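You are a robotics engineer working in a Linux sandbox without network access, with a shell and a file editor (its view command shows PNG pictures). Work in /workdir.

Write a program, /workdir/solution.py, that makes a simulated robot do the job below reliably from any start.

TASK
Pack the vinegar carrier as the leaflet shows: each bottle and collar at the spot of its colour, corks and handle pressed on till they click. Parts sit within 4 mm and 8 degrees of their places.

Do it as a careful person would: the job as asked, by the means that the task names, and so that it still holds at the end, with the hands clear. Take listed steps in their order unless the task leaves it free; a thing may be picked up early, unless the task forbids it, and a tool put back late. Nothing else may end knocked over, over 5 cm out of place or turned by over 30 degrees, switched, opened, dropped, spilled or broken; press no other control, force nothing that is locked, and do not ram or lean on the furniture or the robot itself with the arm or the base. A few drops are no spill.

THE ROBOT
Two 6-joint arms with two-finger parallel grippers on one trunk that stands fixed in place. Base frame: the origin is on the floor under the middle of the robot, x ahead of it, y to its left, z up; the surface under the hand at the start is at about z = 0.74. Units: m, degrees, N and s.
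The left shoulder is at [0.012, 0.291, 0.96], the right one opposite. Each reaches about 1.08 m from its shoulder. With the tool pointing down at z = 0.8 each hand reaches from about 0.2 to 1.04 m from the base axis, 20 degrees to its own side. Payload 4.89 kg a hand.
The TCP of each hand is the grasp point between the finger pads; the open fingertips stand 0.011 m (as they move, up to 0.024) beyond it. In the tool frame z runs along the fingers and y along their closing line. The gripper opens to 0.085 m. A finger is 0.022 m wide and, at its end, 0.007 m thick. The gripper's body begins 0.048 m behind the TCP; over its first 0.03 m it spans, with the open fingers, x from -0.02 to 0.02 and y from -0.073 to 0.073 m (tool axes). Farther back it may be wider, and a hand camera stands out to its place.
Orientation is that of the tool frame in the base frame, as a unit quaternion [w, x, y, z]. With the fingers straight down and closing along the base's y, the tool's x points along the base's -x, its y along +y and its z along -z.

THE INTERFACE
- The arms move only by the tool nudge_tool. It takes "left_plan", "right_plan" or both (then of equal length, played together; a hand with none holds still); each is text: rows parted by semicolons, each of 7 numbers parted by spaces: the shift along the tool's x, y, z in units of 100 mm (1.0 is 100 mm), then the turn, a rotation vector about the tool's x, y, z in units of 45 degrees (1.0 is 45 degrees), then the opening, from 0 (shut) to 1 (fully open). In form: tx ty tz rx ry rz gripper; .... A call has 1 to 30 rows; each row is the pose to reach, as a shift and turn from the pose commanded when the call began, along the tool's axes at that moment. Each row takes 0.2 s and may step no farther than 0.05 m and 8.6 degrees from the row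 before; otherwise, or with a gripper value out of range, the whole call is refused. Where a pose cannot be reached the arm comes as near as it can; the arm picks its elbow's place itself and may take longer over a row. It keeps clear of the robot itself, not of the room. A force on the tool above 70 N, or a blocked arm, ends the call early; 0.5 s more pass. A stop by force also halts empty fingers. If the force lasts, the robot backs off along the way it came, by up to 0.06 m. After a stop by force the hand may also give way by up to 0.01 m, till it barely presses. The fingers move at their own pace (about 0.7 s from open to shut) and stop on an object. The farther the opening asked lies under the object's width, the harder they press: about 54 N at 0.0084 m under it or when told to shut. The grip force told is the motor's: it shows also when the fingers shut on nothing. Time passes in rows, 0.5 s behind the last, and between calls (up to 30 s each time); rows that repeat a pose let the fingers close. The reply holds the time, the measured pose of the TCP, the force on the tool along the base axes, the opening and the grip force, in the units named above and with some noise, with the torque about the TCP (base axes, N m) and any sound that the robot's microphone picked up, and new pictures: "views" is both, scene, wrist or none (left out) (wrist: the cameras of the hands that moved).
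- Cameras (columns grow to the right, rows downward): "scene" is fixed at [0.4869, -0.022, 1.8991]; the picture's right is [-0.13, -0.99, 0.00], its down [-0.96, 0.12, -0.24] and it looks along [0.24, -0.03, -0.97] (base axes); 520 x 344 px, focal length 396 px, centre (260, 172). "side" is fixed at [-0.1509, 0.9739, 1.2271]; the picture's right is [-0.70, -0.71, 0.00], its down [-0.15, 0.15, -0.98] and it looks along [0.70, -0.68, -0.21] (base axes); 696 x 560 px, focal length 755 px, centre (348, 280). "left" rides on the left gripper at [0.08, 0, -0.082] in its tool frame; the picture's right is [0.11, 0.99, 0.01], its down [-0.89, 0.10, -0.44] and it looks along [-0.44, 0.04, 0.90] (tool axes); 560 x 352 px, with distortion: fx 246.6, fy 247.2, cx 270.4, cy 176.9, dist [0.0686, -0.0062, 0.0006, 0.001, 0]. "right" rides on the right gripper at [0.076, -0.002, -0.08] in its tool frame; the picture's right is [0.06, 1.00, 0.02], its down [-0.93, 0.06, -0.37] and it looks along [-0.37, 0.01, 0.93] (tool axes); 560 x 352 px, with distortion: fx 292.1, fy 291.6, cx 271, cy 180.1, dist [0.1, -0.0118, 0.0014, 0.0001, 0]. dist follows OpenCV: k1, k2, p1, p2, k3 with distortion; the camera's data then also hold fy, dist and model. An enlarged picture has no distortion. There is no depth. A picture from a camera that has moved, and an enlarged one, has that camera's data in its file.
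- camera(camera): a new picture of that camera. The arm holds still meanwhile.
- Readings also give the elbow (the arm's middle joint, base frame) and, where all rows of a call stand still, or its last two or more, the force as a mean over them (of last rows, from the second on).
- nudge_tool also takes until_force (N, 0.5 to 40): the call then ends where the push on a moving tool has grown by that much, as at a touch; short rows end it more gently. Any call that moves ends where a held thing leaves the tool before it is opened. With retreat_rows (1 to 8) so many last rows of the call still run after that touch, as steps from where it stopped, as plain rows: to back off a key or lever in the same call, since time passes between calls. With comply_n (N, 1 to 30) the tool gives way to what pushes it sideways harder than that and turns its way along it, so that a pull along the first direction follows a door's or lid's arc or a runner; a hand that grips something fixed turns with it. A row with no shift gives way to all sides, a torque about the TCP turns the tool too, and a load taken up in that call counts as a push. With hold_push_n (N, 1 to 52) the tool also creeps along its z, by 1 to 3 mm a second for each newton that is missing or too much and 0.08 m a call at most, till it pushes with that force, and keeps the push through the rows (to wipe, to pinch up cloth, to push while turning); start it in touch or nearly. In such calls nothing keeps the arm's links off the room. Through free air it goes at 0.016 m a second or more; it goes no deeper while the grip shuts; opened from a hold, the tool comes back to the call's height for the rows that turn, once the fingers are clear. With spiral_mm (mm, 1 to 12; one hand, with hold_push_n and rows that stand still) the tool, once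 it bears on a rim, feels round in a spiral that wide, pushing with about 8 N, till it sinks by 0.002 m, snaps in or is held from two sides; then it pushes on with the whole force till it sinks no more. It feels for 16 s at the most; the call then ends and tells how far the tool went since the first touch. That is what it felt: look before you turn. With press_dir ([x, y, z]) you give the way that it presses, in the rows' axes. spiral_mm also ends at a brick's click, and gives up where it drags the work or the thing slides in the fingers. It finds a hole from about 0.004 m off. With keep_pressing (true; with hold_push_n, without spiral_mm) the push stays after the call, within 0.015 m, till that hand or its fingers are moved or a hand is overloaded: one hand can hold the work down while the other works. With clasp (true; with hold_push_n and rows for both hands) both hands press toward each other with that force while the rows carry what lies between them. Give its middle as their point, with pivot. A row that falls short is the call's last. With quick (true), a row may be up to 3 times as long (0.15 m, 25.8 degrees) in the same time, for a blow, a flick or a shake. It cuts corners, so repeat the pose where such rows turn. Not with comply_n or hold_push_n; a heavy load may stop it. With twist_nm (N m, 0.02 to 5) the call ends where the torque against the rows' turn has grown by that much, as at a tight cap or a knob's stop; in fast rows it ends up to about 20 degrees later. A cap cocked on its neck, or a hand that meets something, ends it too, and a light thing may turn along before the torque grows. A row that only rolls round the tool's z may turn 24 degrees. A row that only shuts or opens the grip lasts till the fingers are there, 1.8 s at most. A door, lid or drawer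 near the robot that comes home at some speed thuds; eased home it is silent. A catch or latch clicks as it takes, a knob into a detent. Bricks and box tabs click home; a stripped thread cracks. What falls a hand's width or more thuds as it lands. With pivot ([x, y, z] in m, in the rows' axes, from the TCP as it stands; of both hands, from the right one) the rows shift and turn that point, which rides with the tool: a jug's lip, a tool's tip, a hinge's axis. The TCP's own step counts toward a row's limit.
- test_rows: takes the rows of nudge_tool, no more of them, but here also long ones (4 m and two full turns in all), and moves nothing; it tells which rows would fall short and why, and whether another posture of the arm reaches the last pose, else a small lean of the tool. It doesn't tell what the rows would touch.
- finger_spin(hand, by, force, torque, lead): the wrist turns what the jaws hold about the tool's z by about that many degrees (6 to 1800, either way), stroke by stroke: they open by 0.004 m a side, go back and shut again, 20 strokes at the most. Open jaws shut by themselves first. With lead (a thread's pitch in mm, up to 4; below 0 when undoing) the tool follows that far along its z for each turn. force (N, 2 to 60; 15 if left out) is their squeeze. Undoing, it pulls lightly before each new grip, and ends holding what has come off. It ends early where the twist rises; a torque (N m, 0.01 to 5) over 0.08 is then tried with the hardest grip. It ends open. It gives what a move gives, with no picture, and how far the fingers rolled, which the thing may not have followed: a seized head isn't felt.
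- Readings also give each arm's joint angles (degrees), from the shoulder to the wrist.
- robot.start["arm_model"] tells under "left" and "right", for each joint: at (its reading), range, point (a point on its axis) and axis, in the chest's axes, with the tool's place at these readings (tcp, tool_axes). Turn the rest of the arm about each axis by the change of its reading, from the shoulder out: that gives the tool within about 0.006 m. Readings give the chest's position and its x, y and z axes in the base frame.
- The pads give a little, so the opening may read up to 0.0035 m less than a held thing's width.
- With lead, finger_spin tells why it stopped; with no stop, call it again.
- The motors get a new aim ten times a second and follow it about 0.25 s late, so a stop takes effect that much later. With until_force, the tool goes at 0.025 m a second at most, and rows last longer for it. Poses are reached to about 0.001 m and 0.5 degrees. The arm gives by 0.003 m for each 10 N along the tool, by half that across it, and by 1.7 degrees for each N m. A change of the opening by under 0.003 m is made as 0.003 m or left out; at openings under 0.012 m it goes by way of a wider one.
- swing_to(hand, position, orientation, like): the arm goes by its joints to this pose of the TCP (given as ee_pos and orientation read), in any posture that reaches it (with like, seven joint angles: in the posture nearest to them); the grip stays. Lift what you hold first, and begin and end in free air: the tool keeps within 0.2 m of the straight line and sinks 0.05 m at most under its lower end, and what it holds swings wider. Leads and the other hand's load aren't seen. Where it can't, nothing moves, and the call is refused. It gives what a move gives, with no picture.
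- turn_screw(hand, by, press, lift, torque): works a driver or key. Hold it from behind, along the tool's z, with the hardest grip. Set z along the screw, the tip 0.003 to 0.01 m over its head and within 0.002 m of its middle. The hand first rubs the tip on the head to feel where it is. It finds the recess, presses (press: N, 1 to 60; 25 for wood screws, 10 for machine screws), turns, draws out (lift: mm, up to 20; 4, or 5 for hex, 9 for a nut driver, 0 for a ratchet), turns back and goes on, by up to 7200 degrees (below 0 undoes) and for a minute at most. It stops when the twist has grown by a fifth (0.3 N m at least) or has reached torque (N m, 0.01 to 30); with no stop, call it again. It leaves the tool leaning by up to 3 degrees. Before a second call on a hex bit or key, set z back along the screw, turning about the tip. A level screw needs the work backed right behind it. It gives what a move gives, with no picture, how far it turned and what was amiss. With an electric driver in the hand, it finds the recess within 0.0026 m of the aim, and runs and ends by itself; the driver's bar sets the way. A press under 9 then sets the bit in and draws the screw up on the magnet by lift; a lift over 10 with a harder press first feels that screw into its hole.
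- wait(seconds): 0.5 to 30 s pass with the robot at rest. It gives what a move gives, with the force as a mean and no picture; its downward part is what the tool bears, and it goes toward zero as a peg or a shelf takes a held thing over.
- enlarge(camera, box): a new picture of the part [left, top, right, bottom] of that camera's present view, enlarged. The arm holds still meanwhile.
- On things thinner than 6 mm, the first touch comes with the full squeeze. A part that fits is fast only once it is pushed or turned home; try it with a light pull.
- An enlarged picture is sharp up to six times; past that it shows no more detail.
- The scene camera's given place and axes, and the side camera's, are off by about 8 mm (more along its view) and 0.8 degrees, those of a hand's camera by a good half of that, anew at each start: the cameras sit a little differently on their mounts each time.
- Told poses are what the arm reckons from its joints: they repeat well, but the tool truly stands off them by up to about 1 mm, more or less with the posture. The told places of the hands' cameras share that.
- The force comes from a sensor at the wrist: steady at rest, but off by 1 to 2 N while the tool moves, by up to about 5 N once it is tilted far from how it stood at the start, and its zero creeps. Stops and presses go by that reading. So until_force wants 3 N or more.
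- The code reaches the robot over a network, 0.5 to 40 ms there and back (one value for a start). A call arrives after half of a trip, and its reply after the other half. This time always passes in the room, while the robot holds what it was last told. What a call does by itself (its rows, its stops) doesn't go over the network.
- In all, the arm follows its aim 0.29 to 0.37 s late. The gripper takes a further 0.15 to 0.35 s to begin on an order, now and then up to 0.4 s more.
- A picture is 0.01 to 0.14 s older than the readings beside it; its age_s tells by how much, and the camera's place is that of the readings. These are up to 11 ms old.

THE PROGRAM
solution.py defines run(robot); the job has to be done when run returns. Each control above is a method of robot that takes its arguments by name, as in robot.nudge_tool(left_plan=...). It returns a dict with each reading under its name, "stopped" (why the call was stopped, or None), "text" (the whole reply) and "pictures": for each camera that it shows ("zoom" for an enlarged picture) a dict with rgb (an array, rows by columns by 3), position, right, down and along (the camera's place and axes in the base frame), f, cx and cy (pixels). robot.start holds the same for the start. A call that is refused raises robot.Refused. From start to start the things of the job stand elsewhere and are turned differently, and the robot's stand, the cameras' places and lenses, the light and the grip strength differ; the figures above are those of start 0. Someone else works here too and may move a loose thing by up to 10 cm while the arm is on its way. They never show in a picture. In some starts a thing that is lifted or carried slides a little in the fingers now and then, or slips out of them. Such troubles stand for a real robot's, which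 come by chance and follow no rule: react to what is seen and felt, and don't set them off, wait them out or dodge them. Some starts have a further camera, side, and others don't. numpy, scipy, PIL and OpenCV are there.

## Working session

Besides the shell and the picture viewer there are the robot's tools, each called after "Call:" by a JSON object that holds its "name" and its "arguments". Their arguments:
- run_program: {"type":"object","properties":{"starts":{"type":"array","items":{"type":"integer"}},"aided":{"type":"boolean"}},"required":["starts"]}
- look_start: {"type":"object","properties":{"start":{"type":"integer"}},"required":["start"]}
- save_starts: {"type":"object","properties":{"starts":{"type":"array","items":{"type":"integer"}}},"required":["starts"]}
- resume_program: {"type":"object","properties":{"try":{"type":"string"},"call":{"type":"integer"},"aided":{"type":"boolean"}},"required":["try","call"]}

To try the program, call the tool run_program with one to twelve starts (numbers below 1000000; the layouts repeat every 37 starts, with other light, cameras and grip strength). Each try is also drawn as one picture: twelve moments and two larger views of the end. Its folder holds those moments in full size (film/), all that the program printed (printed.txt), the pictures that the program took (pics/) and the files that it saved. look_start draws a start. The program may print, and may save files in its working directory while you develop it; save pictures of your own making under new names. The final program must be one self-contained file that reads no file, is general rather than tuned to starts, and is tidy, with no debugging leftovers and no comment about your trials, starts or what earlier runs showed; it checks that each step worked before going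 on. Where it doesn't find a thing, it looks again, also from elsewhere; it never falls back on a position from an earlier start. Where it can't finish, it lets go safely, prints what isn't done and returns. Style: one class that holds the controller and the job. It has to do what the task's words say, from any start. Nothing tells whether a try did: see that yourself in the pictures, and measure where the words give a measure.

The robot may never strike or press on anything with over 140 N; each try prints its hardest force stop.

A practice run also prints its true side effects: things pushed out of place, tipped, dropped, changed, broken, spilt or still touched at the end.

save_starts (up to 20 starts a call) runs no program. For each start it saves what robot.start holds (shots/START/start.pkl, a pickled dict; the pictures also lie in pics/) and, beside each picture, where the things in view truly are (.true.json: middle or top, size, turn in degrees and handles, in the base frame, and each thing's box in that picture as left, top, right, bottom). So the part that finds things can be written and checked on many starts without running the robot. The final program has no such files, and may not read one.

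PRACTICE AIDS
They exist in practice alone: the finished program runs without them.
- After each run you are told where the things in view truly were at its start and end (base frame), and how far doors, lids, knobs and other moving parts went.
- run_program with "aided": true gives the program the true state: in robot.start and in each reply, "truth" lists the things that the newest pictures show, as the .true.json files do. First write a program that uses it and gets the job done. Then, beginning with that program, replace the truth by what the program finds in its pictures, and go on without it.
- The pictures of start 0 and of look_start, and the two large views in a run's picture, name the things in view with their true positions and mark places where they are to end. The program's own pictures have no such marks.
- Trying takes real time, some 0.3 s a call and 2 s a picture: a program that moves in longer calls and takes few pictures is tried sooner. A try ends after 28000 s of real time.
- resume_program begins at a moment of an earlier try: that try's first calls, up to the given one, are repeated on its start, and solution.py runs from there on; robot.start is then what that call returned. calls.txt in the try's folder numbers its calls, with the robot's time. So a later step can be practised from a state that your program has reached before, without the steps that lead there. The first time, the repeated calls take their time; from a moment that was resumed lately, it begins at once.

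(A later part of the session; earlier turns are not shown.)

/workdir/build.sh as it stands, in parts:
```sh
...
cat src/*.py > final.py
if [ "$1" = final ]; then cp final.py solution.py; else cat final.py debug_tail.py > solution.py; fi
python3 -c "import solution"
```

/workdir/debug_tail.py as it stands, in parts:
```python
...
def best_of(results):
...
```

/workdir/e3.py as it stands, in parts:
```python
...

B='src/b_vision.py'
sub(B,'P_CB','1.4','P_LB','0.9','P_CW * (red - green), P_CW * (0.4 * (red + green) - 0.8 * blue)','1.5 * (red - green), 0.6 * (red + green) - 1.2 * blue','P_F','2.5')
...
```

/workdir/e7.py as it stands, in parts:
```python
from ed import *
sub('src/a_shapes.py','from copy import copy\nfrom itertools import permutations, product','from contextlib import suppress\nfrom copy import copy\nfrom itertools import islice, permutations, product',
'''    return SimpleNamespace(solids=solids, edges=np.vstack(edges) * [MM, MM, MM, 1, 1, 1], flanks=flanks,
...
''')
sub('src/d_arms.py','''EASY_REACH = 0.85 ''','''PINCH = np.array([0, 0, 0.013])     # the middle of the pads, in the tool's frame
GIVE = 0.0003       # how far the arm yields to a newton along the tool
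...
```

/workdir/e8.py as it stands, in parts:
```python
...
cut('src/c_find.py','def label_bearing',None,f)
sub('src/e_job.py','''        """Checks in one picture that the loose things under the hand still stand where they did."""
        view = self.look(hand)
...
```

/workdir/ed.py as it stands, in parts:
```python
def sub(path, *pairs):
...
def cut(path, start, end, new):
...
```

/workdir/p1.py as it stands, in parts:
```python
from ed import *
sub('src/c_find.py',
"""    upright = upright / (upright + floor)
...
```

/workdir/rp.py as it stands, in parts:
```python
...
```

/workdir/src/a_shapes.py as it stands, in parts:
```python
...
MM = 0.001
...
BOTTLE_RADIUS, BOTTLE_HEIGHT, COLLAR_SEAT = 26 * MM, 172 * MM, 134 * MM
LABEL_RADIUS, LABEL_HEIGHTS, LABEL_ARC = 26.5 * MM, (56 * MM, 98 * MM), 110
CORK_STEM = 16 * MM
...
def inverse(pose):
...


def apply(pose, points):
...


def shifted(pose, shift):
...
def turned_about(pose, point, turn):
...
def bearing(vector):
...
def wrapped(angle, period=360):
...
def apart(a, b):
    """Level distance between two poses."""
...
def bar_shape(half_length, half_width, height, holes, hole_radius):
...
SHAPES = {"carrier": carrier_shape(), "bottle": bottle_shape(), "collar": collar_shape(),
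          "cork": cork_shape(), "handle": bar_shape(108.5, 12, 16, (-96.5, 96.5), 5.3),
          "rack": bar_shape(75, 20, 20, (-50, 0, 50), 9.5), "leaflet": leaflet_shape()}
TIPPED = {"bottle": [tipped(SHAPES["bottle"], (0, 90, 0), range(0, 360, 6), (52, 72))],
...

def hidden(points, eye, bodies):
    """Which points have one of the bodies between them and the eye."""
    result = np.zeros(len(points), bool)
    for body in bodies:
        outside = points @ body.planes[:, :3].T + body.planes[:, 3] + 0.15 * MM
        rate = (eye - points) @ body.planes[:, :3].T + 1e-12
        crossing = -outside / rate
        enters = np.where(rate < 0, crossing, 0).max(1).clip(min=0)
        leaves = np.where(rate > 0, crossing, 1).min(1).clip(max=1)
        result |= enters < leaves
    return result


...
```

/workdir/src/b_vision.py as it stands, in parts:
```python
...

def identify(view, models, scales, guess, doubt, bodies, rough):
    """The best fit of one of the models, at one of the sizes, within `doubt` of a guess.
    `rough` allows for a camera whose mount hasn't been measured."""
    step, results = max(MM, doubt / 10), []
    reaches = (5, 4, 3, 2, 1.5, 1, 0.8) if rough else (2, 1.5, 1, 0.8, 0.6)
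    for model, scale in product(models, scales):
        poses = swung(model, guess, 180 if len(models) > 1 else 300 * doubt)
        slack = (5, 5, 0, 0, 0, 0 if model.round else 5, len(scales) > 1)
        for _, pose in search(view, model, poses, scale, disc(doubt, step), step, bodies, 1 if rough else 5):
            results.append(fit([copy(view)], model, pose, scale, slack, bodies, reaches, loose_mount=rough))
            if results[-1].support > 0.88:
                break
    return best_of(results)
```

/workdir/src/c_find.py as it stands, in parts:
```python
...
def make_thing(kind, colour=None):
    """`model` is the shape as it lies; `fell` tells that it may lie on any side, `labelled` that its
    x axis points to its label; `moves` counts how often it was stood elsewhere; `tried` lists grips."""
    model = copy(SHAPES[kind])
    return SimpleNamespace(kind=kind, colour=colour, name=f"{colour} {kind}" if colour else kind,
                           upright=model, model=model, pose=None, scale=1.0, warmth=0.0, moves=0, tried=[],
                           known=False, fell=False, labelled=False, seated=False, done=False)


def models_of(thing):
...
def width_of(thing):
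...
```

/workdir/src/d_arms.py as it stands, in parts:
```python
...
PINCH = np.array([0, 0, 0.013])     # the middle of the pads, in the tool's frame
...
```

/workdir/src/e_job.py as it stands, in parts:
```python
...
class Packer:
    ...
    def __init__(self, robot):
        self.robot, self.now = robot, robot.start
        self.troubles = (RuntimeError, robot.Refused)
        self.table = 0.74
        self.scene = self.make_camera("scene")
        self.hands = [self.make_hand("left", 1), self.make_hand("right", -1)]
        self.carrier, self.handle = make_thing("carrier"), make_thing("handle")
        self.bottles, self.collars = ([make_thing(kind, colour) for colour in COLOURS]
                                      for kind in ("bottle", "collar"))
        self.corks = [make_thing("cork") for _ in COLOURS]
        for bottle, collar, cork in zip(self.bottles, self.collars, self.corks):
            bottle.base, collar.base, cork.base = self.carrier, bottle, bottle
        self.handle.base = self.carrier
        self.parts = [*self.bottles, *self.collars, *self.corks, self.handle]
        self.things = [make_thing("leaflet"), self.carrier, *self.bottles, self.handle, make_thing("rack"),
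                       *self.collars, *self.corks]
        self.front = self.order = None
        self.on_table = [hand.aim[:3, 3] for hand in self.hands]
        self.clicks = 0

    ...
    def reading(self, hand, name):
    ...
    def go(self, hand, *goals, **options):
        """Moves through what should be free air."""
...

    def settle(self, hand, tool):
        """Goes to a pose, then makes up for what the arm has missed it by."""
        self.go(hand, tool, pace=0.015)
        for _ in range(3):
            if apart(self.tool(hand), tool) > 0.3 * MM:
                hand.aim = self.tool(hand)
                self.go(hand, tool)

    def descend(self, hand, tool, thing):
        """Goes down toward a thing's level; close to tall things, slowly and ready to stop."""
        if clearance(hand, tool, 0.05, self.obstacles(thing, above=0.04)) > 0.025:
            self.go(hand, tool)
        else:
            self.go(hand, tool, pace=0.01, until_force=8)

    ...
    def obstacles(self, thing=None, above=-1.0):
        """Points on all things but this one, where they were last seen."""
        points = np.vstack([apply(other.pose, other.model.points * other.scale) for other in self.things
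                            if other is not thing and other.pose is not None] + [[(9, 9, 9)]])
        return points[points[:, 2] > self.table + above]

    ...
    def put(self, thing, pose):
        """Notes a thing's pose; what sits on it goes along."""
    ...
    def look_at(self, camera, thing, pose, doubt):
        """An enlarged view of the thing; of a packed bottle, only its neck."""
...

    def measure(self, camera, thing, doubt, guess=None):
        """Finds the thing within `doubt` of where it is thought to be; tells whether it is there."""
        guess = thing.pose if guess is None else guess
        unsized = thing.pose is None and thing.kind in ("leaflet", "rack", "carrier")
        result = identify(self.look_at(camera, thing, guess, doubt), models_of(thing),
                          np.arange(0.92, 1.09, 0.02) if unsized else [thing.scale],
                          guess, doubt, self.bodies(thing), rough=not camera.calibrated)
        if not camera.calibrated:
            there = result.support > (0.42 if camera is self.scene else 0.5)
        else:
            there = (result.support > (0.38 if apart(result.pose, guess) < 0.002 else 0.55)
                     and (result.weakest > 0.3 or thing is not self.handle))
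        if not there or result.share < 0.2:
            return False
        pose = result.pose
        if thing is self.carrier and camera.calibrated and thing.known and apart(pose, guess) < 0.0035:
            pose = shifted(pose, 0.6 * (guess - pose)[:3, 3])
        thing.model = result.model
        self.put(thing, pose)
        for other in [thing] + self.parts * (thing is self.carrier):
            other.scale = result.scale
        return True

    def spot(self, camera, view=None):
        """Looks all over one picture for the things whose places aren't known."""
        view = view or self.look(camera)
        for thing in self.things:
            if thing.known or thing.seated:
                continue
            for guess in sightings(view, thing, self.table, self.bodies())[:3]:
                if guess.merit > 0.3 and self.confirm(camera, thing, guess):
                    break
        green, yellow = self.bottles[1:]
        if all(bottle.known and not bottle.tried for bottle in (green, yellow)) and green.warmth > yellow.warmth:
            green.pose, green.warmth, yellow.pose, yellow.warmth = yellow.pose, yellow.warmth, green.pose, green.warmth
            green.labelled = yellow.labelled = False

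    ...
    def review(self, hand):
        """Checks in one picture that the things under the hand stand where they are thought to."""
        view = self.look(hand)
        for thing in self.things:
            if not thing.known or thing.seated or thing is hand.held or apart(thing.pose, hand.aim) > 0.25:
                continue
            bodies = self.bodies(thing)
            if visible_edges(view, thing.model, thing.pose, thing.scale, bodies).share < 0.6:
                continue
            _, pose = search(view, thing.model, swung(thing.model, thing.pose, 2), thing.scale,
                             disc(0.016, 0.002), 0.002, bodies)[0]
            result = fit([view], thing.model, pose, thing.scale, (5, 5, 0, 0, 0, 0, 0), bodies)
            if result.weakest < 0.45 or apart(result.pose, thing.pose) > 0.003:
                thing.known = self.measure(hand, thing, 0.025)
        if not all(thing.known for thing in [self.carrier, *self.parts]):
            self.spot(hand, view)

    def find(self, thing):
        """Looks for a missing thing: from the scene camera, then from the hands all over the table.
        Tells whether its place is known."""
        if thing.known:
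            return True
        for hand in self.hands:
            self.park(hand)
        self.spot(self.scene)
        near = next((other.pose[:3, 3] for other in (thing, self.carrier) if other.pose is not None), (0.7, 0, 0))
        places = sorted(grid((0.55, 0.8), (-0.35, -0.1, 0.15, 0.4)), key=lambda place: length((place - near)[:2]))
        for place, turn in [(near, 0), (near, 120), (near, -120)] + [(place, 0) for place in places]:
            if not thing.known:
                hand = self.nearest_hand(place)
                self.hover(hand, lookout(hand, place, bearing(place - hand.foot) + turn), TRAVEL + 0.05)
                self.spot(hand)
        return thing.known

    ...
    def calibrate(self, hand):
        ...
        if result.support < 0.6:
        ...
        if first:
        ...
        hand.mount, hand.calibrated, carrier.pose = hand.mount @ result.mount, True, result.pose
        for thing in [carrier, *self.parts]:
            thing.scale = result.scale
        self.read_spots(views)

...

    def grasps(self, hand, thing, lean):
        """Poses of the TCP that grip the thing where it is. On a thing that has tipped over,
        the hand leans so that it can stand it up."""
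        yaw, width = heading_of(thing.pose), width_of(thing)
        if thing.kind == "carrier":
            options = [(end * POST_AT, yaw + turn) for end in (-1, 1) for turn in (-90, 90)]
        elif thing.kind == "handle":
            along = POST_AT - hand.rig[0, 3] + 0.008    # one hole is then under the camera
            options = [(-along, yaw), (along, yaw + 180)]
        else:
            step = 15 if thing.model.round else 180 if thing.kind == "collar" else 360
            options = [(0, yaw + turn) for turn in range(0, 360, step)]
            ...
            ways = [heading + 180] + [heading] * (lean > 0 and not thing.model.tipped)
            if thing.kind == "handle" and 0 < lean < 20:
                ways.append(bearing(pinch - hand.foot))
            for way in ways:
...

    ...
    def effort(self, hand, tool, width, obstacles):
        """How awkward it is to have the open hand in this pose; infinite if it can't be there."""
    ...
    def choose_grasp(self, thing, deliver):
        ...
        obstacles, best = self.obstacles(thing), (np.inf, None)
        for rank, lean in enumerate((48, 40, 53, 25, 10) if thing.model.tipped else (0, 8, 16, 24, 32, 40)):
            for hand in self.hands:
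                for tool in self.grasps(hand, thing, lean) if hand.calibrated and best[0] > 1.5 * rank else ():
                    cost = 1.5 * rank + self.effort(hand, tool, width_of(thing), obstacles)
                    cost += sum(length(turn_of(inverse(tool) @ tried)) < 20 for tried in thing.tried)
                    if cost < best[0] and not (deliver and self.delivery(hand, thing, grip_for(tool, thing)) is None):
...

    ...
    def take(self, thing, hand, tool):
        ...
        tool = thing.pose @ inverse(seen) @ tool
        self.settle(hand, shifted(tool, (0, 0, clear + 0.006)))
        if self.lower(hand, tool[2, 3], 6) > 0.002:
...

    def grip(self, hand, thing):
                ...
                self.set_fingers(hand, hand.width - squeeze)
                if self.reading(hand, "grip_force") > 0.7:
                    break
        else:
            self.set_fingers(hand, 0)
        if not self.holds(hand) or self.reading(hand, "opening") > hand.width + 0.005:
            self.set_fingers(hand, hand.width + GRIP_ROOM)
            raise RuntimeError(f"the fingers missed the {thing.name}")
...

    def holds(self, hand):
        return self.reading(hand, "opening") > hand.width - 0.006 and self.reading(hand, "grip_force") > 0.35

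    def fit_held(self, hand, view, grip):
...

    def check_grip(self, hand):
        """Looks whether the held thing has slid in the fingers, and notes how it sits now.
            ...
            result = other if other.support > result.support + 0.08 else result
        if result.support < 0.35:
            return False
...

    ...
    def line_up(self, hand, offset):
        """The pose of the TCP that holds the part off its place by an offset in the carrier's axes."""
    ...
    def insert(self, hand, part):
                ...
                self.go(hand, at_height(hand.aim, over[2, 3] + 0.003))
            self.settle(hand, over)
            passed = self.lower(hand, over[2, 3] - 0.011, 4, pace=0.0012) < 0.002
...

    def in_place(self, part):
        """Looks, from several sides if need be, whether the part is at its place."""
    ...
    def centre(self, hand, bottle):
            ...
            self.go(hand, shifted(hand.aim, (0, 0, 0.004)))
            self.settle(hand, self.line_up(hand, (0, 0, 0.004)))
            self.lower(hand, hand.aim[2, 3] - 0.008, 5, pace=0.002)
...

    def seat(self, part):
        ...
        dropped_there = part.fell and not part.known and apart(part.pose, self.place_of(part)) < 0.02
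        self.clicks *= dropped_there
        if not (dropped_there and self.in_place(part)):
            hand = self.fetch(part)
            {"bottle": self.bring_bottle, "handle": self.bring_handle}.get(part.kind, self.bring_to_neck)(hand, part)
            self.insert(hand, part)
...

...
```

```bash
cd /workdir && cat > p2.py <<'E'
from ed import *
sub('src/a_shapes.py', "(56 * MM, 98 * MM), 110", "(56 * MM, 98 * MM), 108",
 '"rack": bar_shape(75, 20, 20, (-50, 0, 50), 9.5)', '"rack": bar_shape(74.5, 20, 20, (-49.7, 0, 49.7), 9.5)',
'''

def hidden(points''', '''LOOKALIKES = {"collar": SHAPES["cork"], "cork": SHAPES["collar"]}


def hidden(points''')
sub('src/d_arms.py', '''    if thing.kind == "handle":
        grip = turned_about(grip, PINCH, np.degrees(np.cross(grip[:3, 1], (0, np.sign(grip[1, 1]), 0))))
''', '''    if thing.kind == "handle":
        grip = turned_about(grip, PINCH, wrapped(90 - bearing(grip[:3, 1]), 180) * np.array([0, 0, 1]))
''')
cut('src/e_job.py', "    def settle(self", "    def descend(self", "")
sub('src/e_job.py',
"self.settle(hand, shifted(tool, (0, 0, clear + 0.006)))", "self.go(hand, shifted(tool, (0, 0, clear + 0.006)), pace=0.015)",
"self.settle(hand, over)", "self.go(hand, over, pace=0.015)",
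"self.settle(hand, self.line_up(hand, (0, 0, 0.004)))", "self.go(hand, self.line_up(hand, (0, 0, 0.004)))",
'''        self.things = [make_thing("leaflet"), self.carrier, *self.bottles, self.handle, make_thing("rack"),
                       *self.collars, *self.corks]
''','''        self.kit = [self.carrier, *self.bottles, self.handle, make_thing("rack"), *self.collars, *self.corks]
        self.things = [make_thing("leaflet"), *self.kit]
''',
'''        """Points on all things but this one, where they were last seen."""
        points = np.vstack([apply(other.pose, other.model.points * other.scale) for other in self.things
                            if other is not thing and other.pose is not None] + [[(9, 9, 9)]])
''','''        """Points on all things but this one. A tall thing that is missing counts where it was last seen."""
        others = [other for other in self.things if other is not thing and other.pose is not None
                  and (other.known or other.model.half[2] > 0.05)]
        points = np.vstack([apply(other.pose, other.model.points * other.scale) for other in others] + [[(9, 9, 9)]])
''',
"for thing in [carrier, *self.parts]:\n            thing.scale", "for thing in self.kit:\n            thing.scale",
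)
cut('src/e_job.py', "    def measure(self", "    def spot(self", '''    def measure(self, camera, thing, doubt, guess=None):
        """Finds the thing within `doubt` of where it is thought to be; tells whether it is there."""
        guess = thing.pose if guess is None else guess
        unsized = thing.pose is None and thing.kind in ("leaflet", "carrier")
        scales = np.arange(0.92, 1.09, 0.02) if unsized else [thing.scale]
        view, bodies = self.look_at(camera, thing, guess, doubt), self.bodies(thing)
        result = identify(view, models_of(thing), scales, guess, doubt, bodies, rough=not camera.calibrated)
        pose, least = result.pose, 0.5
        if camera is self.scene:
            pose, least = as_told(view, result), 0.42
        elif camera.calibrated:
            least = 0.38 if apart(pose, guess) < 0.002 and thing is not self.handle else 0.55
            if thing.kind in LOOKALIKES and pose[2, 3] < self.table + 0.01 and result.support < 0.75:
                least = max(least, identify(view, [LOOKALIKES[thing.kind]], scales, pose, 0.012, bodies).support)
            if thing is self.carrier and thing.known and apart(pose, guess) < 0.0035:
                pose = shifted(pose, 0.6 * (guess - pose)[:3, 3])
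        if result.support < least or result.weakest < least / 2 or result.share < 0.2:
            return False
        thing.model = result.model
        self.put(thing, pose)
        for other in self.kit if thing is self.carrier else [thing]:
            other.scale = result.scale
        return True

''')
sub('src/b_vision.py', "doubt, bodies, rough):", "doubt, bodies, rough=False):")
open('src/b_vision.py','a').write('''

def as_told(view, result):
    """A fitted pose, shifted to where the camera would see it if its mount were as told.
    All things in one camera's sight then share one error."""
    eye, foot = view.pose[:3, 3], result.pose[:3, 3]
    ray = apply(view.pose @ inverse(view.pose @ result.mount), foot) - eye
    return shifted(result.pose, eye + ray * (foot[2] - eye[2]) / ray[2] - foot)
''')
E
python3 p2.py; grep -h ' measure .* True' runs/01[678]*/log.txt | sed -E 's/.*measure (\w+) (.*) True sup ([0-9.]+)\/([0-9.]+) sh ([0-9.]+).*/\4 \3 \5 \1 \2/' | sort -n | head -40 | tr '\n' ';'
```

```text
0.09 0.68 1.00 right red collar;0.14 0.64 1.00 right red collar;0.19 0.65 1.00 left red collar;0.28 0.68 1.00 right red collar;0.32 0.66 1.00 left red collar;0.34 0.44 1.00 right rack;0.35 0.45 1.00 right red collar;0.36 0.45 0.97 right handle;0.39 0.51 1.00 right rack;0.39 0.52 1.00 right red collar;0.40 0.40 1.00 right rack;0.41 0.56 1.00 scene cork;0.42 0.56 0.96 left rack;0.43 0.79 0.62 left carrier;0.44 0.61 0.95 right rack;0.46 0.50 1.00 scene cork;0.46 0.56 1.00 scene carrier;0.47 0.54 1.00 right rack;0.47 0.75 0.61 left carrier;0.48 0.63 0.96 right rack;0.48 0.82 0.66 left carrier;0.50 0.57 1.00 scene cork;0.50 0.74 1.00 left rack;0.51 0.61 1.00 left cork;0.51 0.78 1.00 right handle;0.52 0.64 1.00 right rack;0.52 0.67 1.00 right red collar;0.52 0.72 1.00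 scene cork;0.53 0.61 0.69 left red bottle;0.53 0.77 1.00 right handle;0.54 0.59 1.00 scene carrier;0.54 0.59 1.00 scene green collar;0.54 0.66 0.69 left cork;0.54 0.69 0.52 left green bottle;0.54 0.74 1.00 scene cork;0.55 0.60 1.00 right cork;0.55 0.61 1.00 scene cork;0.55 0.61 1.00 scene cork;0.57 0.65 1.00 right handle;0.57 0.66 1.00 scene carrier;
```

```bash
cd /workdir && cat > p3.py <<'E'
from ed import *
sub('src/e_job.py',
"result.weakest < least / 2", "result.weakest < 0.7 * least",
'''        if not all(thing.known for thing in [self.carrier, *self.parts]):
''','''        if any(thing.pose is not None and not thing.known for thing in self.things):
''',
'''        self.spot(self.scene)
        near = next(''','''        self.spot(self.scene)
        if thing.kind in LOOKALIKES and (not thing.known or thing.misses % 3 == 2):
            for other in self.collars + self.corks:     # from afar, one may have been taken for another
                other.known = other.seated
        near = next(''',
'''        if not thing.known:
            raise RuntimeError(f"the {thing.name} is not where it was")
''','''        if not thing.known:
            thing.misses += 1
            raise RuntimeError(f"the {thing.name} is not where it was")
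''',
'''    def grasps(self, hand, thing, lean):
        """Poses of the TCP that grip the thing where it is. On a thing that has tipped over,
        the hand leans so that it can stand it up."""
''','''    def grasps(self, hand, thing, lean, deliver):
        """Poses of the TCP that grip the thing where it is. On a thing that has tipped over,
        the hand leans so that it can stand it up. A far handle may be fetched by its edges."""
''',
'''            options = [(-along, yaw), (along, yaw + 180)]
''','''            options = [(-along, yaw), (along, yaw + 180)]
            options += [] if deliver else product((-0.07, 0.07), (yaw, yaw + 180))
''',
'''            if thing.kind == "handle" and 0 < lean < 20:
''','''            if thing.kind == "handle" and not deliver and 0 < lean <= 20:
''',
'''        for rank, lean in enumerate((48, 40, 53, 25, 10) if thing.model.tipped else (0, 8, 16, 24, 32, 40)):
            for hand in self.hands:
                for tool in self.grasps(hand, thing, lean) if hand.calibrated and best[0] > 1.5 * rank else ():
                    cost = 1.5 * rank + self.effort(hand, tool, width_of(thing), obstacles)
''','''        for rank, lean in enumerate((48, 40, 53, 25, 10) if thing.model.tipped else (0, 5, 10, 15, 20, 26, 33, 40)):
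            for hand in self.hands:
                for tool in self.grasps(hand, thing, lean, deliver) if hand.calibrated and best[0] > rank else ():
                    cost = rank + 20 * abs(tool[2, 1]) + self.effort(hand, tool, width_of(thing), obstacles)
''',
'''        if not self.holds(hand) or self.reading(hand, "opening") > hand.width + 0.005:
''','''        if not self.feels(hand) or self.reading(hand, "opening") > hand.width + 0.005:
''',
'''    def holds(self, hand):
        return self.reading(hand, "opening") > hand.width - 0.006 and self.reading(hand, "grip_force") > 0.35
''','''    def feels(self, hand):
        return self.reading(hand, "opening") > hand.width - 0.006 and self.reading(hand, "grip_force") > 0.7

    def holds(self, hand):
        """Whether the thing is still in the fingers. The light grip on a collar isn't always felt."""
        if self.feels(hand) or hand.held.kind != "collar":
            return self.feels(hand)
        view = self.look_at(hand, hand.held, self.tool(hand) @ hand.grip, 0.012)
        return self.find_held(hand, view).support > 0.6
''',
'''                if self.reading(hand, "grip_force") > 0.7:
''','''                if self.feels(hand):
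''',
'''        self.clicks *= dropped_there
        if not (dropped_there and self.in_place(part)):
''','''        if not (dropped_there and self.in_place(part)):
            self.clicks = 0
''')
cut('src/e_job.py', "    def check_grip(self", "        if result.support < 0.35:", '''    def find_held(self, hand, view):
        """Fits the held thing as it sat last, and if that suits badly, as it may have slid."""
        thing, before = hand.held, hand.seeming
        result = self.fit_held(hand, view, before.grip)
        if result.support > before.support - 0.15 and result.weakest > before.weakest - 0.25:
            return result
        guesses = [shifted(turned_about(before.grip, PINCH, (0, pitch * 0.3 / thing.model.radius, 0)), (x, 0, z))
                   for pitch in (-1, 0, 1) for x in (-0.005, 0, 0.005) for z in (-0.005, 0, 0.006, 0.013)]
        other = best_of([self.fit_held(hand, view, guess) for guess in guesses])
        return other if other.support > result.support + 0.08 else result

    def check_grip(self, hand):
        """Looks whether the held thing has slid in the fingers, and notes how it sits now.
        Tells whether that could be seen."""
        thing, before = hand.held, hand.seeming
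        if not self.holds(hand):
            raise RuntimeError(f"the {thing.name} has left the fingers")
        result = self.find_held(hand, self.look_at(hand, thing, self.tool(hand) @ hand.grip, 0.012))
''')
sub('src/c_find.py', '''x axis points to its label; `moves` counts how often it was stood elsewhere; `tried` lists grips."""''',
'''x axis points to its label; `moves` and `misses` count how often it was stood elsewhere, and not met
    where it had been seen; `tried` lists grips."""''',
"warmth=0.0, moves=0, tried=[],", "warmth=0.0, moves=0, misses=0, tried=[],")
sub('debug_tail.py', "g %.0f'", "g %.1f'")
E
python3 p3.py; ./build.sh; grep -n "collar" runs/018_start12/log.txt | head -12 | cut -c1-140; cat > q5.py <<'E'
from rp import *
import glob
E
grep -h -B7 ' took red collar' runs/018_start1[1-4]/log.txt | grep -o 'op .*' | tr '\n' ' '
```

```text
10: 11   4.9 measure scene red collar True sup 0.98/0.96 sh 1.00 [ 739.3 -303.6  740. ] d [-1.7  2.3] err [ -5.7 -12.6   4.5] tilt 0
11: 12   4.9 measure scene green collar True sup 0.97/0.94 sh 1.00 [ 697.  -159.5  740. ] d [1.  3.5] err [ -3.  -11.5   4.5] tilt 0
12: 13   4.9 measure scene yellow collar True sup 0.98/0.96 sh 1.00 [ 766.1 -191.3  740. ] d [-1.3  1.8] err [ -3.9 -11.3   4.5] tilt 0
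162:172 209.9 == pack red collar
166:176 217.6 measure right red collar True sup 0.98/0.96 sh 1.00 [ 744.5 -291.7  735.8] d [ 1.5 10.5] err [-0.5 -0.7  0.2] tilt 0
169:180 217.6 measure right green collar True sup 0.98/0.97 sh 1.00 [ 699.9 -148.5  735.8] d [-0.7  9.6] err [-0.1 -0.5  0.2] tilt 0
170:181 217.6 measure right yellow collar True sup 0.99/0.98 sh 1.00 [ 770.1 -180.6  735.8] d [0.4 9.4] err [ 0.1 -0.6  0.2] tilt 0
174:185 221.3 measure right red collar True sup 0.99/0.98 sh 1.00 [ 744.7 -291.6  735.8] d [0.2 0. ] err [-0.3 -0.6  0.2] tilt 0
184:195 234.0 took red collar sup 0.98/0.97 sh 1.00 [ 0.6 -0.6 18.9] d [ 0.5 -0.6 -0. ] raw [0. 0. 0.] 0.0 err [-0.8 -0.1  0.2] tilt 0
188:199 239.9 grip red collar sup 0.97/0.95 sh 1.00 [ 0.6 -0.6 18.9] d [0. 0. 0.] raw [-0.4 -0.  -0.1] -0.1 err [-0.6 -0.9 -0.3] tilt 0
191:202 241.1 grip red collar sup 0.97/0.95 sh 1.00 [ 0.6 -0.6 18.9] d [0. 0. 0.] raw [-0.3  0.3 -0.2] -0.3 err [-0.1 -0.2  0.1] tilt 0
198:209 247.5 grip red collar sup 0.96/0.92 sh 0.73 [ 0.6 -0.6 18.9] d [0. 0. 0.] raw [-0.1  0.1 -0.4] -0.3 err [-0.1 -0.3 -0.2] tilt 1
op 31.3/31.2 g 0     op 36.0/35.7 g 0     op 31.3/30.9 g 0     op 36.0/35.7 g 0     op 31.3/30.6 g 0     op 36.0/35.7 g 0     op 30.4/30.3 g 1     op 51.2/50.8 g 0 {'until_force': 6}    op 39.2/39.3 g 0     op 35.2/34.8 g 0     op 39.2/39.3 g 0     op 35.2/34.5 g 0     op 39.2/39.3 g 0     op 34.8/34.2 g 3     op 34.3/33.7 g 0     op 38.4/38.5 g 0     op 33.3/33.4 g 0     op 38.4/38.5 g 0     op 33.3/33.1 g 0     op 38.4/38.5 g 0     op 32.6/32.8 g 2     op 48.5/47.9 g 0     op 48.5/47.9 g 0     op 48.5/47.9 g 0 {'until_force': 6}    op 36.4/36.4 g 1     op 32.5/31.9 g 0     op 36.4/36.4 g 0     op 31.3/31.6 g 1     
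```

Call:
{"name": "run_program", "arguments": {"starts": [10,17,19,39,40,41,42,43,44,45,46,47], "aided": true}}

```text
start 10: the program ran to its end; ended at 525 s after 408 calls; force stops 0; side effects: none; picture: runs/019_start10/film.png
truly, at the start (base frame, m): bottle carrier middle [0.84, 0.03, 0.838], turned -40.0 degrees; raspberry vinegar bottle middle [0.952, 0.281, 0.814], turned 157.0 degrees; red neck collar middle [0.903, -0.095, 0.739], turned -110.0 degrees; tarragon vinegar bottle middle [0.899, 0.393, 0.814], turned 84.0 degrees; green neck collar middle [0.865, -0.253, 0.739], turned 69.0 degrees; honey vinegar bottle middle [0.744, 0.255, 0.814], turned -7.0 degrees; yellow neck collar middle [0.742, -0.176, 0.739], turned -107.0 degrees; cork stopper middle [0.928, -0.178, 0.745], turned 78.0 degrees; cork stopper middle [0.856, -0.155, 0.745], turned -34.0 degrees; cork stopper middle [0.934, -0.253, 0.745], turned 180.0 degrees; oak handle middle [0.986, -0.134, 0.739], turned -95.0 degrees
truly, at the end (base frame, m): bottle carrier middle [0.721, 0.061, 0.838], turned -39.0 degrees; raspberry vinegar bottle middle [0.674, 0.1, 0.822], turned -46.0 degrees; red neck collar middle [0.674, 0.1, 0.876], turned -170.0 degrees; tarragon vinegar bottle middle [0.721, 0.061, 0.822], turned -42.0 degrees; green neck collar middle [0.721, 0.061, 0.876], turned 32.0 degrees; honey vinegar bottle middle [0.768, 0.024, 0.822], turned -37.0 degrees; yellow neck collar middle [0.768, 0.024, 0.876], turned -145.0 degrees; cork stopper middle [0.768, 0.024, 0.903], turned 42.0 degrees; cork stopper middle [0.721, 0.061, 0.903], turned -88.0 degrees; cork stopper middle [0.674, 0.1, 0.903], turned 126.0 degrees; oak handle middle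 [0.721, 0.061, 0.937], turned 141.0 degrees
The carrier is packed.
off 1.5/-7 0.1/-3 1.2/2 1.5 0.0 1.2 1.5 0.1 1.2 0.9
calls 408 clock 525.3 cpu 27 carrier

start 17: the program ran to its end; ended at 485 s after 365 calls; force stops 0; side effects: none; picture: runs/019_start17/film.png
truly, at the start (base frame, m): bottle carrier middle [0.62, 0.042, 0.851], turned 14.0 degrees; raspberry vinegar bottle middle [0.766, 0.263, 0.826], turned 179.0 degrees; red neck collar middle [0.67, -0.313, 0.748], turned 57.0 degrees; tarragon vinegar bottle middle [0.718, 0.425, 0.826], turned -30.0 degrees; green neck collar middle [0.819, -0.149, 0.748], turned -103.0 degrees; honey vinegar bottle middle [0.638, 0.232, 0.826], turned 75.0 degrees; yellow neck collar middle [0.779, -0.205, 0.748], turned -44.0 degrees; cork stopper middle [0.781, 0.026, 0.754], turned 154.0 degrees; cork stopper middle [0.744, -0.374, 0.754], turned 41.0 degrees; cork stopper middle [0.521, -0.137, 0.754], turned 29.0 degrees; oak handle middle [0.893, -0.06, 0.748], turned 79.0 degrees
truly, at the end (base frame, m): bottle carrier middle [0.619, 0.042, 0.851], turned 14.0 degrees; raspberry vinegar bottle middle [0.559, 0.028, 0.834], turned 12.0 degrees; red neck collar middle [0.559, 0.028, 0.89], turned 69.0 degrees; tarragon vinegar bottle middle [0.619, 0.043, 0.834], turned 16.0 degrees; green neck collar middle [0.619, 0.043, 0.89], turned -100.0 degrees; honey vinegar bottle middle [0.68, 0.058, 0.834], turned 16.0 degrees; yellow neck collar middle [0.68, 0.058, 0.89], turned -31.0 degrees; cork stopper middle [0.619, 0.043, 0.919], turned 138.0 degrees; cork stopper middle [0.559, 0.028, 0.919], turned 55.0 degrees; cork stopper middle [0.68, 0.058, 0.919], turned 28.0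 degrees; oak handle middle [0.619, 0.042, 0.954], turned 14.0 degrees
The carrier is packed.
off 1.7/-2 1.1/2 1.0/2 1.7 1.2 1.1 1.7 1.0 1.0 0.7
calls 365 clock 485.3 cpu 21

start 19: the program ran to its end; ended at 566 s after 395 calls; force stops 0; side effects: none; picture: runs/019_start19/film.png
truly, at the start (base frame, m): bottle carrier middle [0.864, 0.082, 0.842], turned 11.0 degrees; raspberry vinegar bottle middle [0.94, 0.224, 0.819], turned -68.0 degrees; red neck collar middle [0.747, -0.094, 0.745], turned -69.0 degrees; tarragon vinegar bottle middle [0.66, 0.059, 0.819], turned 113.0 degrees; green neck collar middle [0.859, -0.357, 0.745], turned 74.0 degrees; honey vinegar bottle middle [0.934, 0.386, 0.819], turned 177.0 degrees; yellow neck collar middle [0.851, -0.246, 0.745], turned 106.0 degrees; cork stopper middle [0.649, -0.273, 0.751], turned -97.0 degrees; cork stopper middle [0.698, 0.003, 0.751], turned 3.0 degrees; cork stopper middle [0.718, -0.139, 0.751], turned -172.0 degrees; oak handle middle [0.949, -0.164, 0.745], turned -106.0 degrees
truly, at the end (base frame, m): bottle carrier middle [0.595, -0.114, 0.841], turned 34.0 degrees; raspberry vinegar bottle middle [0.547, -0.147, 0.826], turned 37.0 degrees; red neck collar middle [0.547, -0.147, 0.878], turned -65.0 degrees; tarragon vinegar bottle middle [0.596, -0.114, 0.826], turned 37.0 degrees; green neck collar middle [0.596, -0.114, 0.878], turned 108.0 degrees; honey vinegar bottle middle [0.644, -0.082, 0.826], turned 29.0 degrees; yellow neck collar middle [0.644, -0.082, 0.878], turned 137.0 degrees; cork stopper middle [0.644, -0.082, 0.905], turned -63.0 degrees; cork stopper middle [0.596, -0.114, 0.905], turned 21.0 degrees; cork stopper middle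 [0.547, -0.147, 0.905], turned -47.0 degrees; oak handle middle [0.595, -0.114, 0.938], turned -146.0 degrees
The carrier is packed.
off 0.5/3 1.1/3 1.3/-5 0.2 1.0 1.3 0.7 1.2 1.4 1.3
calls 395 clock 565.9 cpu 24 carrier

start 39: the program ran to its end; ended at 512 s after 389 calls; force stops 0; side effects: none; picture: runs/019_start39/film.png
truly, at the start (base frame, m): bottle carrier middle [0.689, 0.092, 0.856], turned -99.0 degrees; raspberry vinegar bottle middle [0.592, 0.341, 0.832], turned -102.0 degrees; red neck collar middle [0.625, -0.306, 0.755], turned 7.0 degrees; tarragon vinegar bottle middle [0.737, 0.269, 0.832], turned 120.0 degrees; green neck collar middle [0.62, -0.241, 0.755], turned -23.0 degrees; honey vinegar bottle middle [0.521, 0.17, 0.832], turned -89.0 degrees; yellow neck collar middle [0.704, -0.108, 0.755], turned -82.0 degrees; cork stopper middle [0.459, -0.32, 0.761], turned -7.0 degrees; cork stopper middle [0.612, -0.38, 0.761], turned -146.0 degrees; cork stopper middle [0.67, -0.229, 0.761], turned 143.0 degrees; oak handle middle [0.767, -0.213, 0.755], turned -87.0 degrees
truly, at the end (base frame, m): bottle carrier middle [0.675, 0.078, 0.856], turned -99.0 degrees; raspberry vinegar bottle middle [0.684, 0.138, 0.839], turned -101.0 degrees; red neck collar middle [0.684, 0.138, 0.894], turned 133.0 degrees; tarragon vinegar bottle middle [0.676, 0.078, 0.839], turned -97.0 degrees; green neck collar middle [0.676, 0.078, 0.894], turned 57.0 degrees; honey vinegar bottle middle [0.666, 0.018, 0.839], turned -97.0 degrees; yellow neck collar middle [0.666, 0.018, 0.894], turned 13.0 degrees; cork stopper middle [0.666, 0.018, 0.922], turned 73.0 degrees; cork stopper middle [0.676, 0.078, 0.922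], turned -50.0 degrees; cork stopper middle [0.684, 0.138, 0.922], turned -137.0 degrees; oak handle middle [0.675, 0.078, 0.956], turned -99.0 degrees
The carrier is packed.
off 1.0/-2 1.3/2 1.0/2 1.1 1.3 1.1 0.8 1.0 0.8 0.2
calls 389 clock 511.9 cpu 23 carrier

start 40: the program ran to its end; ended at 497 s after 393 calls; force stops 0; side effects: none; picture: runs/019_start40/film.png
truly, at the start (base frame, m): bottle carrier middle [0.57, 0.102, 0.861], turned 22.0 degrees; raspberry vinegar bottle middle [0.617, 0.21, 0.835], turned 108.0 degrees; red neck collar middle [0.721, -0.181, 0.753], turned 23.0 degrees; tarragon vinegar bottle middle [0.692, 0.456, 0.835], turned -41.0 degrees; green neck collar middle [0.728, -0.106, 0.753], turned 10.0 degrees; honey vinegar bottle middle [0.774, 0.161, 0.835], turned -32.0 degrees; yellow neck collar middle [0.616, -0.34, 0.753], turned -177.0 degrees; cork stopper middle [0.672, -0.094, 0.759], turned -129.0 degrees; cork stopper middle [0.522, -0.218, 0.759], turned -178.0 degrees; cork stopper middle [0.677, -0.022, 0.759], turned 160.0 degrees; oak handle middle [0.817, -0.123, 0.753], turned -107.0 degrees
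truly, at the end (base frame, m): bottle carrier middle [0.572, 0.103, 0.861], turned 22.0 degrees; raspberry vinegar bottle middle [0.512, 0.078, 0.844], turned 20.0 degrees; red neck collar middle [0.512, 0.079, 0.903], turned 37.0 degrees; tarragon vinegar bottle middle [0.574, 0.103, 0.844], turned 23.0 degrees; green neck collar middle [0.574, 0.103, 0.903], turned 18.0 degrees; honey vinegar bottle middle [0.635, 0.129, 0.844], turned 19.0 degrees; yellow neck collar middle [0.635, 0.129, 0.903], turned -157.0 degrees; cork stopper middle [0.635, 0.129, 0.933], turned -121.0 degrees; cork stopper middle [0.512, 0.078, 0.933], turned -167.0 degrees; cork stopper middle [0.574, 0.103, 0.933], turned 153.0 degrees; oak handle middle [0.572, 0.103, 0.97], turned 23.0 degrees
Trying again: the handle has moved
The carrier is packed.
off 1.0/-2 2.1/1 2.4/-3 1.4 2.0 2.3 0.9 2.0 2.4 0.7
calls 393 clock 497.3 cpu 24

start 41: the program ran to its end; ended at 493 s after 359 calls; force stops 0; side effects: none; picture: runs/019_start41/film.png
truly, at the start (base frame, m): bottle carrier middle [0.696, 0.085, 0.851], turned -74.0 degrees; raspberry vinegar bottle middle [0.804, 0.423, 0.827], turned 34.0 degrees; red neck collar middle [0.691, -0.23, 0.751], turned 141.0 degrees; tarragon vinegar bottle middle [0.784, 0.283, 0.827], turned -24.0 degrees; green neck collar middle [0.851, 0.045, 0.751], turned -60.0 degrees; honey vinegar bottle middle [0.631, 0.436, 0.827], turned 46.0 degrees; yellow neck collar middle [0.807, -0.278, 0.751], turned -145.0 degrees; cork stopper middle [0.783, -0.176, 0.757], turned 78.0 degrees; cork stopper middle [0.924, 0.171, 0.757], turned -24.0 degrees; cork stopper middle [0.613, 0.061, 0.757], turned 139.0 degrees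; oak handle middle [0.885, -0.119, 0.751], turned -78.0 degrees
truly, at the end (base frame, m): bottle carrier middle [0.696, 0.085, 0.851], turned -74.0 degrees; raspberry vinegar bottle middle [0.68, 0.143, 0.835], turned -72.0 degrees; red neck collar middle [0.68, 0.143, 0.889], turned 157.0 degrees; tarragon vinegar bottle middle [0.696, 0.086, 0.835], turned -72.0 degrees; green neck collar middle [0.696, 0.086, 0.889], turned -105.0 degrees; honey vinegar bottle middle [0.714, 0.028, 0.835], turned -74.0 degrees; yellow neck collar middle [0.714, 0.027, 0.889], turned -41.0 degrees; cork stopper middle [0.714, 0.028, 0.916], turned -98.0 degrees; cork stopper middle [0.696, 0.086, 0.916], turned 80.0 degrees; oak handle middle [0.696, 0.085, 0.95], turned 106.0 degrees
The carrier is packed.
off 0.5/2 1.0/2 1.7/0 0.6 1.1 T3 1.5 T3 59.3 1.2 1.8 0.1
calls 359 clock 492.6 cpu 22

start 42: the program ran to its end; ended at 490 s after 389 calls; force stops 0; side effects: none; picture: runs/019_start42/film.png
truly, at the start (base frame, m): bottle carrier middle [0.637, 0.209, 0.858], turned 12.0 degrees; raspberry vinegar bottle middle [0.572, 0.373, 0.834], turned -172.0 degrees; red neck collar middle [0.64, 0.01, 0.758], turned -125.0 degrees; tarragon vinegar bottle middle [0.714, 0.431, 0.834], turned -15.0 degrees; green neck collar middle [0.697, -0.268, 0.758], turned 90.0 degrees; honey vinegar bottle middle [0.78, 0.304, 0.834], turned -180.0 degrees; yellow neck collar middle [0.625, -0.109, 0.758], turned -56.0 degrees; cork stopper middle [0.464, 0.009, 0.763], turned -29.0 degrees; cork stopper middle [0.544, 0.047, 0.763], turned -12.0 degrees; cork stopper middle [0.458, -0.17, 0.763], turned 115.0 degrees; oak handle middle [0.693,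 -0.047, 0.758], turned -83.0 degrees; leaflet middle [0.913, -0.151, 0.874], turned -90.0 degrees
truly, at the end (base frame, m): bottle carrier middle [0.579, 0.165, 0.858], turned 12.0 degrees; raspberry vinegar bottle middle [0.519, 0.153, 0.841], turned 10.0 degrees; red neck collar middle [0.52, 0.153, 0.896], turned -114.0 degrees; tarragon vinegar bottle middle [0.579, 0.166, 0.841], turned 14.0 degrees; green neck collar middle [0.579, 0.166, 0.896], turned 101.0 degrees; honey vinegar bottle middle [0.638, 0.178, 0.841], turned 10.0 degrees; yellow neck collar middle [0.639, 0.178, 0.896], turned -63.0 degrees; cork stopper middle [0.579, 0.166, 0.924], turned 13.0 degrees; cork stopper middle [0.519, 0.153, 0.924], turned -49.0 degrees; cork stopper middle [0.638, 0.178, 0.924], turned 112.0 degrees; oak handle middle [0.579, 0.165, 0.958], turned -168.0 degrees
The carrier is packed.
off 1.4/-2 1.3/2 0.9/-2 1.0 1.2 1.0 1.1 1.0 0.3 0.4
calls 389 clock 490.1 cpu 25 carrier

start 43: the program ran to its end; ended at 490 s after 355 calls; force stops 0; side effects: none; picture: runs/019_start43/film.png
truly, at the start (base frame, m): bottle carrier middle [0.693, 0.07, 0.85], turned -88.0 degrees; raspberry vinegar bottle middle [0.777, 0.372, 0.824], turned -45.0 degrees; red neck collar middle [0.554, -0.078, 0.742], turned 128.0 degrees; tarragon vinegar bottle middle [0.724, 0.279, 0.824], turned -119.0 degrees; green neck collar middle [0.837, -0.18, 0.742], turned -94.0 degrees; honey vinegar bottle middle [0.537, 0.276, 0.824], turned 148.0 degrees; yellow neck collar middle [0.779, -0.117, 0.742], turned 177.0 degrees; cork stopper middle [0.596, 0.094, 0.749], turned 178.0 degrees; cork stopper middle [0.772, -0.187, 0.749], turned -2.0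 degrees; cork stopper middle [0.644, -0.32, 0.749], turned -113.0 degrees; oak handle middle [0.812, 0.101, 0.742], turned 89.0 degrees
truly, at the end (base frame, m): bottle carrier middle [0.694, 0.07, 0.85], turned -88.0 degrees; raspberry vinegar bottle middle [0.692, 0.135, 0.833], turned -88.0 degrees; red neck collar middle [0.692, 0.135, 0.891], turned -155.0 degrees; tarragon vinegar bottle middle [0.693, 0.069, 0.833], turned -89.0 degrees; green neck collar middle [0.693, 0.069, 0.891], turned -17.0 degrees; honey vinegar bottle middle [0.697, 0.005, 0.833], turned -89.0 degrees; yellow neck collar middle [0.697, 0.005, 0.891], turned -123.0 degrees; cork stopper middle [0.697, 0.005, 0.921], turned 105.0 degrees; cork stopper middle [0.693, 0.069, 0.921], turned 75.0 degrees; cork stopper middle [0.692, 0.135, 0.921], turned -22.0 degrees; oak handle middle [0.694, 0.07, 0.958], turned 92.0 degrees
The carrier is packed.
off 0.4/0 1.4/-1 0.8/-1 0.5 1.5 0.9 0.3 1.4 0.8 1.1
calls 355 clock 489.7 cpu 21

start 44: the program ran to its end; ended at 504 s after 383 calls; force stops 0; side effects: none; picture: runs/019_start44/film.png
truly, at the start (base frame, m): bottle carrier middle [0.769, 0.103, 0.854], turned 79.0 degrees; raspberry vinegar bottle middle [0.871, 0.168, 0.828], turned -94.0 degrees; red neck collar middle [0.775, -0.176, 0.745], turned -134.0 degrees; tarragon vinegar bottle middle [0.584, 0.178, 0.828], turned 22.0 degrees; green neck collar middle [0.791, -0.325, 0.745], turned -54.0 degrees; honey vinegar bottle middle [0.664, 0.28, 0.828], turned -116.0 degrees; yellow neck collar middle [0.804, -0.064, 0.745], turned 62.0 degrees; cork stopper middle [0.676, -0.339, 0.752], turned -129.0 degrees; cork stopper middle [0.697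, -0.269, 0.752], turned -11.0 degrees; cork stopper middle [0.662, -0.036, 0.752], turned -171.0 degrees; oak handle middle [0.854, -0.211, 0.745], turned -75.0 degrees
truly, at the end (base frame, m): bottle carrier middle [0.545, -0.031, 0.854], turned 79.0 degrees; raspberry vinegar bottle middle [0.531, -0.097, 0.837], turned 80.0 degrees; red neck collar middle [0.531, -0.097, 0.896], turned -66.0 degrees; tarragon vinegar bottle middle [0.545, -0.032, 0.837], turned 80.0 degrees; green neck collar middle [0.545, -0.032, 0.896], turned 55.0 degrees; honey vinegar bottle middle [0.558, 0.035, 0.837], turned 77.0 degrees; yellow neck collar middle [0.558, 0.035, 0.896], turned -159.0 degrees; cork stopper middle [0.531, -0.097, 0.926], turned 1.0 degrees; cork stopper middle [0.545, -0.032, 0.926], turned 69.0 degrees; cork stopper middle [0.558, 0.035, 0.926], turned -137.0 degrees; oak handle middle [0.545, -0.031, 0.964], turned 79.0 degrees
Trying again: the green collar has moved
The carrier is packed.
off 2.1/1 1.1/1 1.5/-2 2.0 1.0 1.4 2.0 1.0 1.4 1.5
calls 383 clock 503.7 cpu 24 carrier

start 45: the program ran to its end; ended at 760 s after 588 calls; force stops 0; side effects: none; picture: runs/019_start45/film.png
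truly, at the start (base frame, m): bottle carrier middle [0.737, 0.171, 0.851], turned -99.0 degrees; raspberry vinegar bottle middle [0.745, 0.436, 0.825], turned 63.0 degrees; red neck collar middle [0.793, -0.139, 0.742], turned 138.0 degrees; tarragon vinegar bottle middle [0.628, 0.319, 0.825], turned -168.0 degrees; green neck collar middle [0.83, 0.013, 0.742], turned 98.0 degrees; honey vinegar bottle middle [0.927, 0.29, 0.825], turned -68.0 degrees; yellow neck collar middle [0.762, -0.064, 0.742], turned 167.0 degrees; cork stopper middle [0.651, 0.181, 0.748], turned -73.0 degrees; cork stopper middle [0.623, 0.09, 0.748], turned -13.0 degrees; cork stopper middle [0.827, 0.239, 0.748], turned -12.0 degrees; oak handle middle [0.909, 0.059, 0.742], turned -77.0 degrees
truly, at the end (base frame, m): bottle carrier middle [0.528, 0.037, 0.851], turned -87.0 degrees; raspberry vinegar bottle middle [0.525, 0.103, 0.834], turned -86.0 degrees; red neck collar middle [0.525, 0.103, 0.893], turned -142.0 degrees; tarragon vinegar bottle middle [0.529, 0.036, 0.834], turned -89.0 degrees; green neck collar middle [0.529, 0.036, 0.893], turned 25.0 degrees; honey vinegar bottle middle [0.532, -0.029, 0.834], turned -87.0 degrees; yellow neck collar middle [0.532, -0.029, 0.893], turned -114.0 degrees; cork stopper middle [0.554, -0.169, 0.746], turned -63.0 degrees; cork stopper middle [0.529, 0.036, 0.923], turned -56.0 degrees; cork stopper middle [0.525, 0.103, 0.923], turned -116.0 degrees; oak handle middle [0.909, 0.059, 0.742], turned -77.0 degrees
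Trying again: the cork has moved
Trying again: the cork is not where it was
Trying again: the fingers missed the cork
Trying again: the cork has moved
Trying again: the cork does not go to its place
Trying again: the cork has moved
Trying again: the cork has moved
Trying again: the cork has moved
Trying again: the cork has moved
Trying again: the cork has moved
Stopping: a step keeps failing
Not done: cork, handle.
off 0.6/1 1.5/-2 1.1/0 0.2 1.4 1.0 0.1 1.4 65.1 439.4
calls 588 clock 760.3 cpu 58 carrier

start 46: the program ran to its end; ended at 554 s after 402 calls; force stops 0; side effects: none; picture: runs/019_start46/film.png
truly, at the start (base frame, m): bottle carrier middle [0.88, 0.01, 0.842], turned -118.0 degrees; raspberry vinegar bottle middle [0.993, 0.149, 0.819], turned -11.0 degrees; red neck collar middle [0.697, -0.343, 0.743], turned -79.0 degrees; tarragon vinegar bottle middle [0.752, 0.169, 0.819], turned 145.0 degrees; green neck collar middle [0.802, -0.287, 0.743], turned -45.0 degrees; honey vinegar bottle middle [0.854, 0.275, 0.819], turned 22.0 degrees; yellow neck collar middle [0.821, -0.169, 0.743], turned -176.0 degrees; cork stopper middle [0.76, -0.07, 0.749], turned 147.0 degrees; cork stopper middle [0.661, 0.096, 0.749], turned 21.0 degrees; cork stopper middle [0.601, -0.101, 0.749], turned 5.0 degrees; oak handle middle [0.916, -0.329, 0.743], turned -59.0 degrees
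truly, at the end (base frame, m): bottle carrier middle [0.714, -0.004, 0.842], turned -130.0 degrees; raspberry vinegar bottle middle [0.753, 0.041, 0.826], turned -127.0 degrees; red neck collar middle [0.753, 0.041, 0.881], turned -42.0 degrees; tarragon vinegar bottle middle [0.714, -0.005, 0.826], turned -133.0 degrees; green neck collar middle [0.714, -0.005, 0.88], turned 5.0 degrees; honey vinegar bottle middle [0.677, -0.052, 0.826], turned -127.0 degrees; yellow neck collar middle [0.677, -0.052, 0.881], turned -145.0 degrees; cork stopper middle [0.714, -0.005, 0.908], turned 77.0 degrees; cork stopper middle [0.677, -0.052, 0.908], turned 86.0 degrees; cork stopper middle [0.753, 0.041, 0.908], turned 161.0 degrees; oak handle middle [0.714, -0.004, 0.942], turned 51.0 degrees
The carrier is packed.
off 1.4/3 1.0/-3 2.2/3 1.6 1.0 2.3 1.6 1.2 2.3 1.3
calls 402 clock 554.0 cpu 26 carrier bottle

start 47: the program ran to its end; ended at 479 s after 374 calls; force stops 0; side effects: none; picture: runs/019_start47/film.png
truly, at the start (base frame, m): bottle carrier middle [0.84, 0.03, 0.838], turned -40.0 degrees; raspberry vinegar bottle middle [0.952, 0.281, 0.814], turned 157.0 degrees; red neck collar middle [0.903, -0.095, 0.739], turned -110.0 degrees; tarragon vinegar bottle middle [0.899, 0.393, 0.814], turned 84.0 degrees; green neck collar middle [0.865, -0.253, 0.739], turned 69.0 degrees; honey vinegar bottle middle [0.744, 0.255, 0.814], turned -7.0 degrees; yellow neck collar middle [0.742, -0.176, 0.739], turned -107.0 degrees; cork stopper middle [0.928, -0.178, 0.745], turned 78.0 degrees; cork stopper middle [0.856, -0.155, 0.745], turned -34.0 degrees; cork stopper middle [0.934, -0.253, 0.745], turned 180.0 degrees; oak handle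 middle [0.986, -0.134, 0.739], turned -95.0 degrees
truly, at the end (base frame, m): bottle carrier middle [0.72, 0.06, 0.838], turned -39.0 degrees; raspberry vinegar bottle middle [0.674, 0.099, 0.822], turned -45.0 degrees; red neck collar middle [0.674, 0.099, 0.876], turned -165.0 degrees; tarragon vinegar bottle middle [0.72, 0.061, 0.822], turned -38.0 degrees; green neck collar middle [0.72, 0.061, 0.876], turned 33.0 degrees; honey vinegar bottle middle [0.767, 0.023, 0.822], turned -37.0 degrees; yellow neck collar middle [0.767, 0.023, 0.876], turned -146.0 degrees; cork stopper middle [0.72, 0.061, 0.903], turned 40.0 degrees; cork stopper middle [0.674, 0.099, 0.903], turned -88.0 degrees; cork stopper middle [0.767, 0.023, 0.903], turned 126.0 degrees; oak handle middle [0.72, 0.06, 0.937], turned 141.0 degrees
The carrier is packed.
off 1.1/-6 1.0/1 1.3/2 1.1 1.0 1.3 1.1 1.0 1.3 0.7
calls 374 clock 479.1 cpu 23 carrier
```

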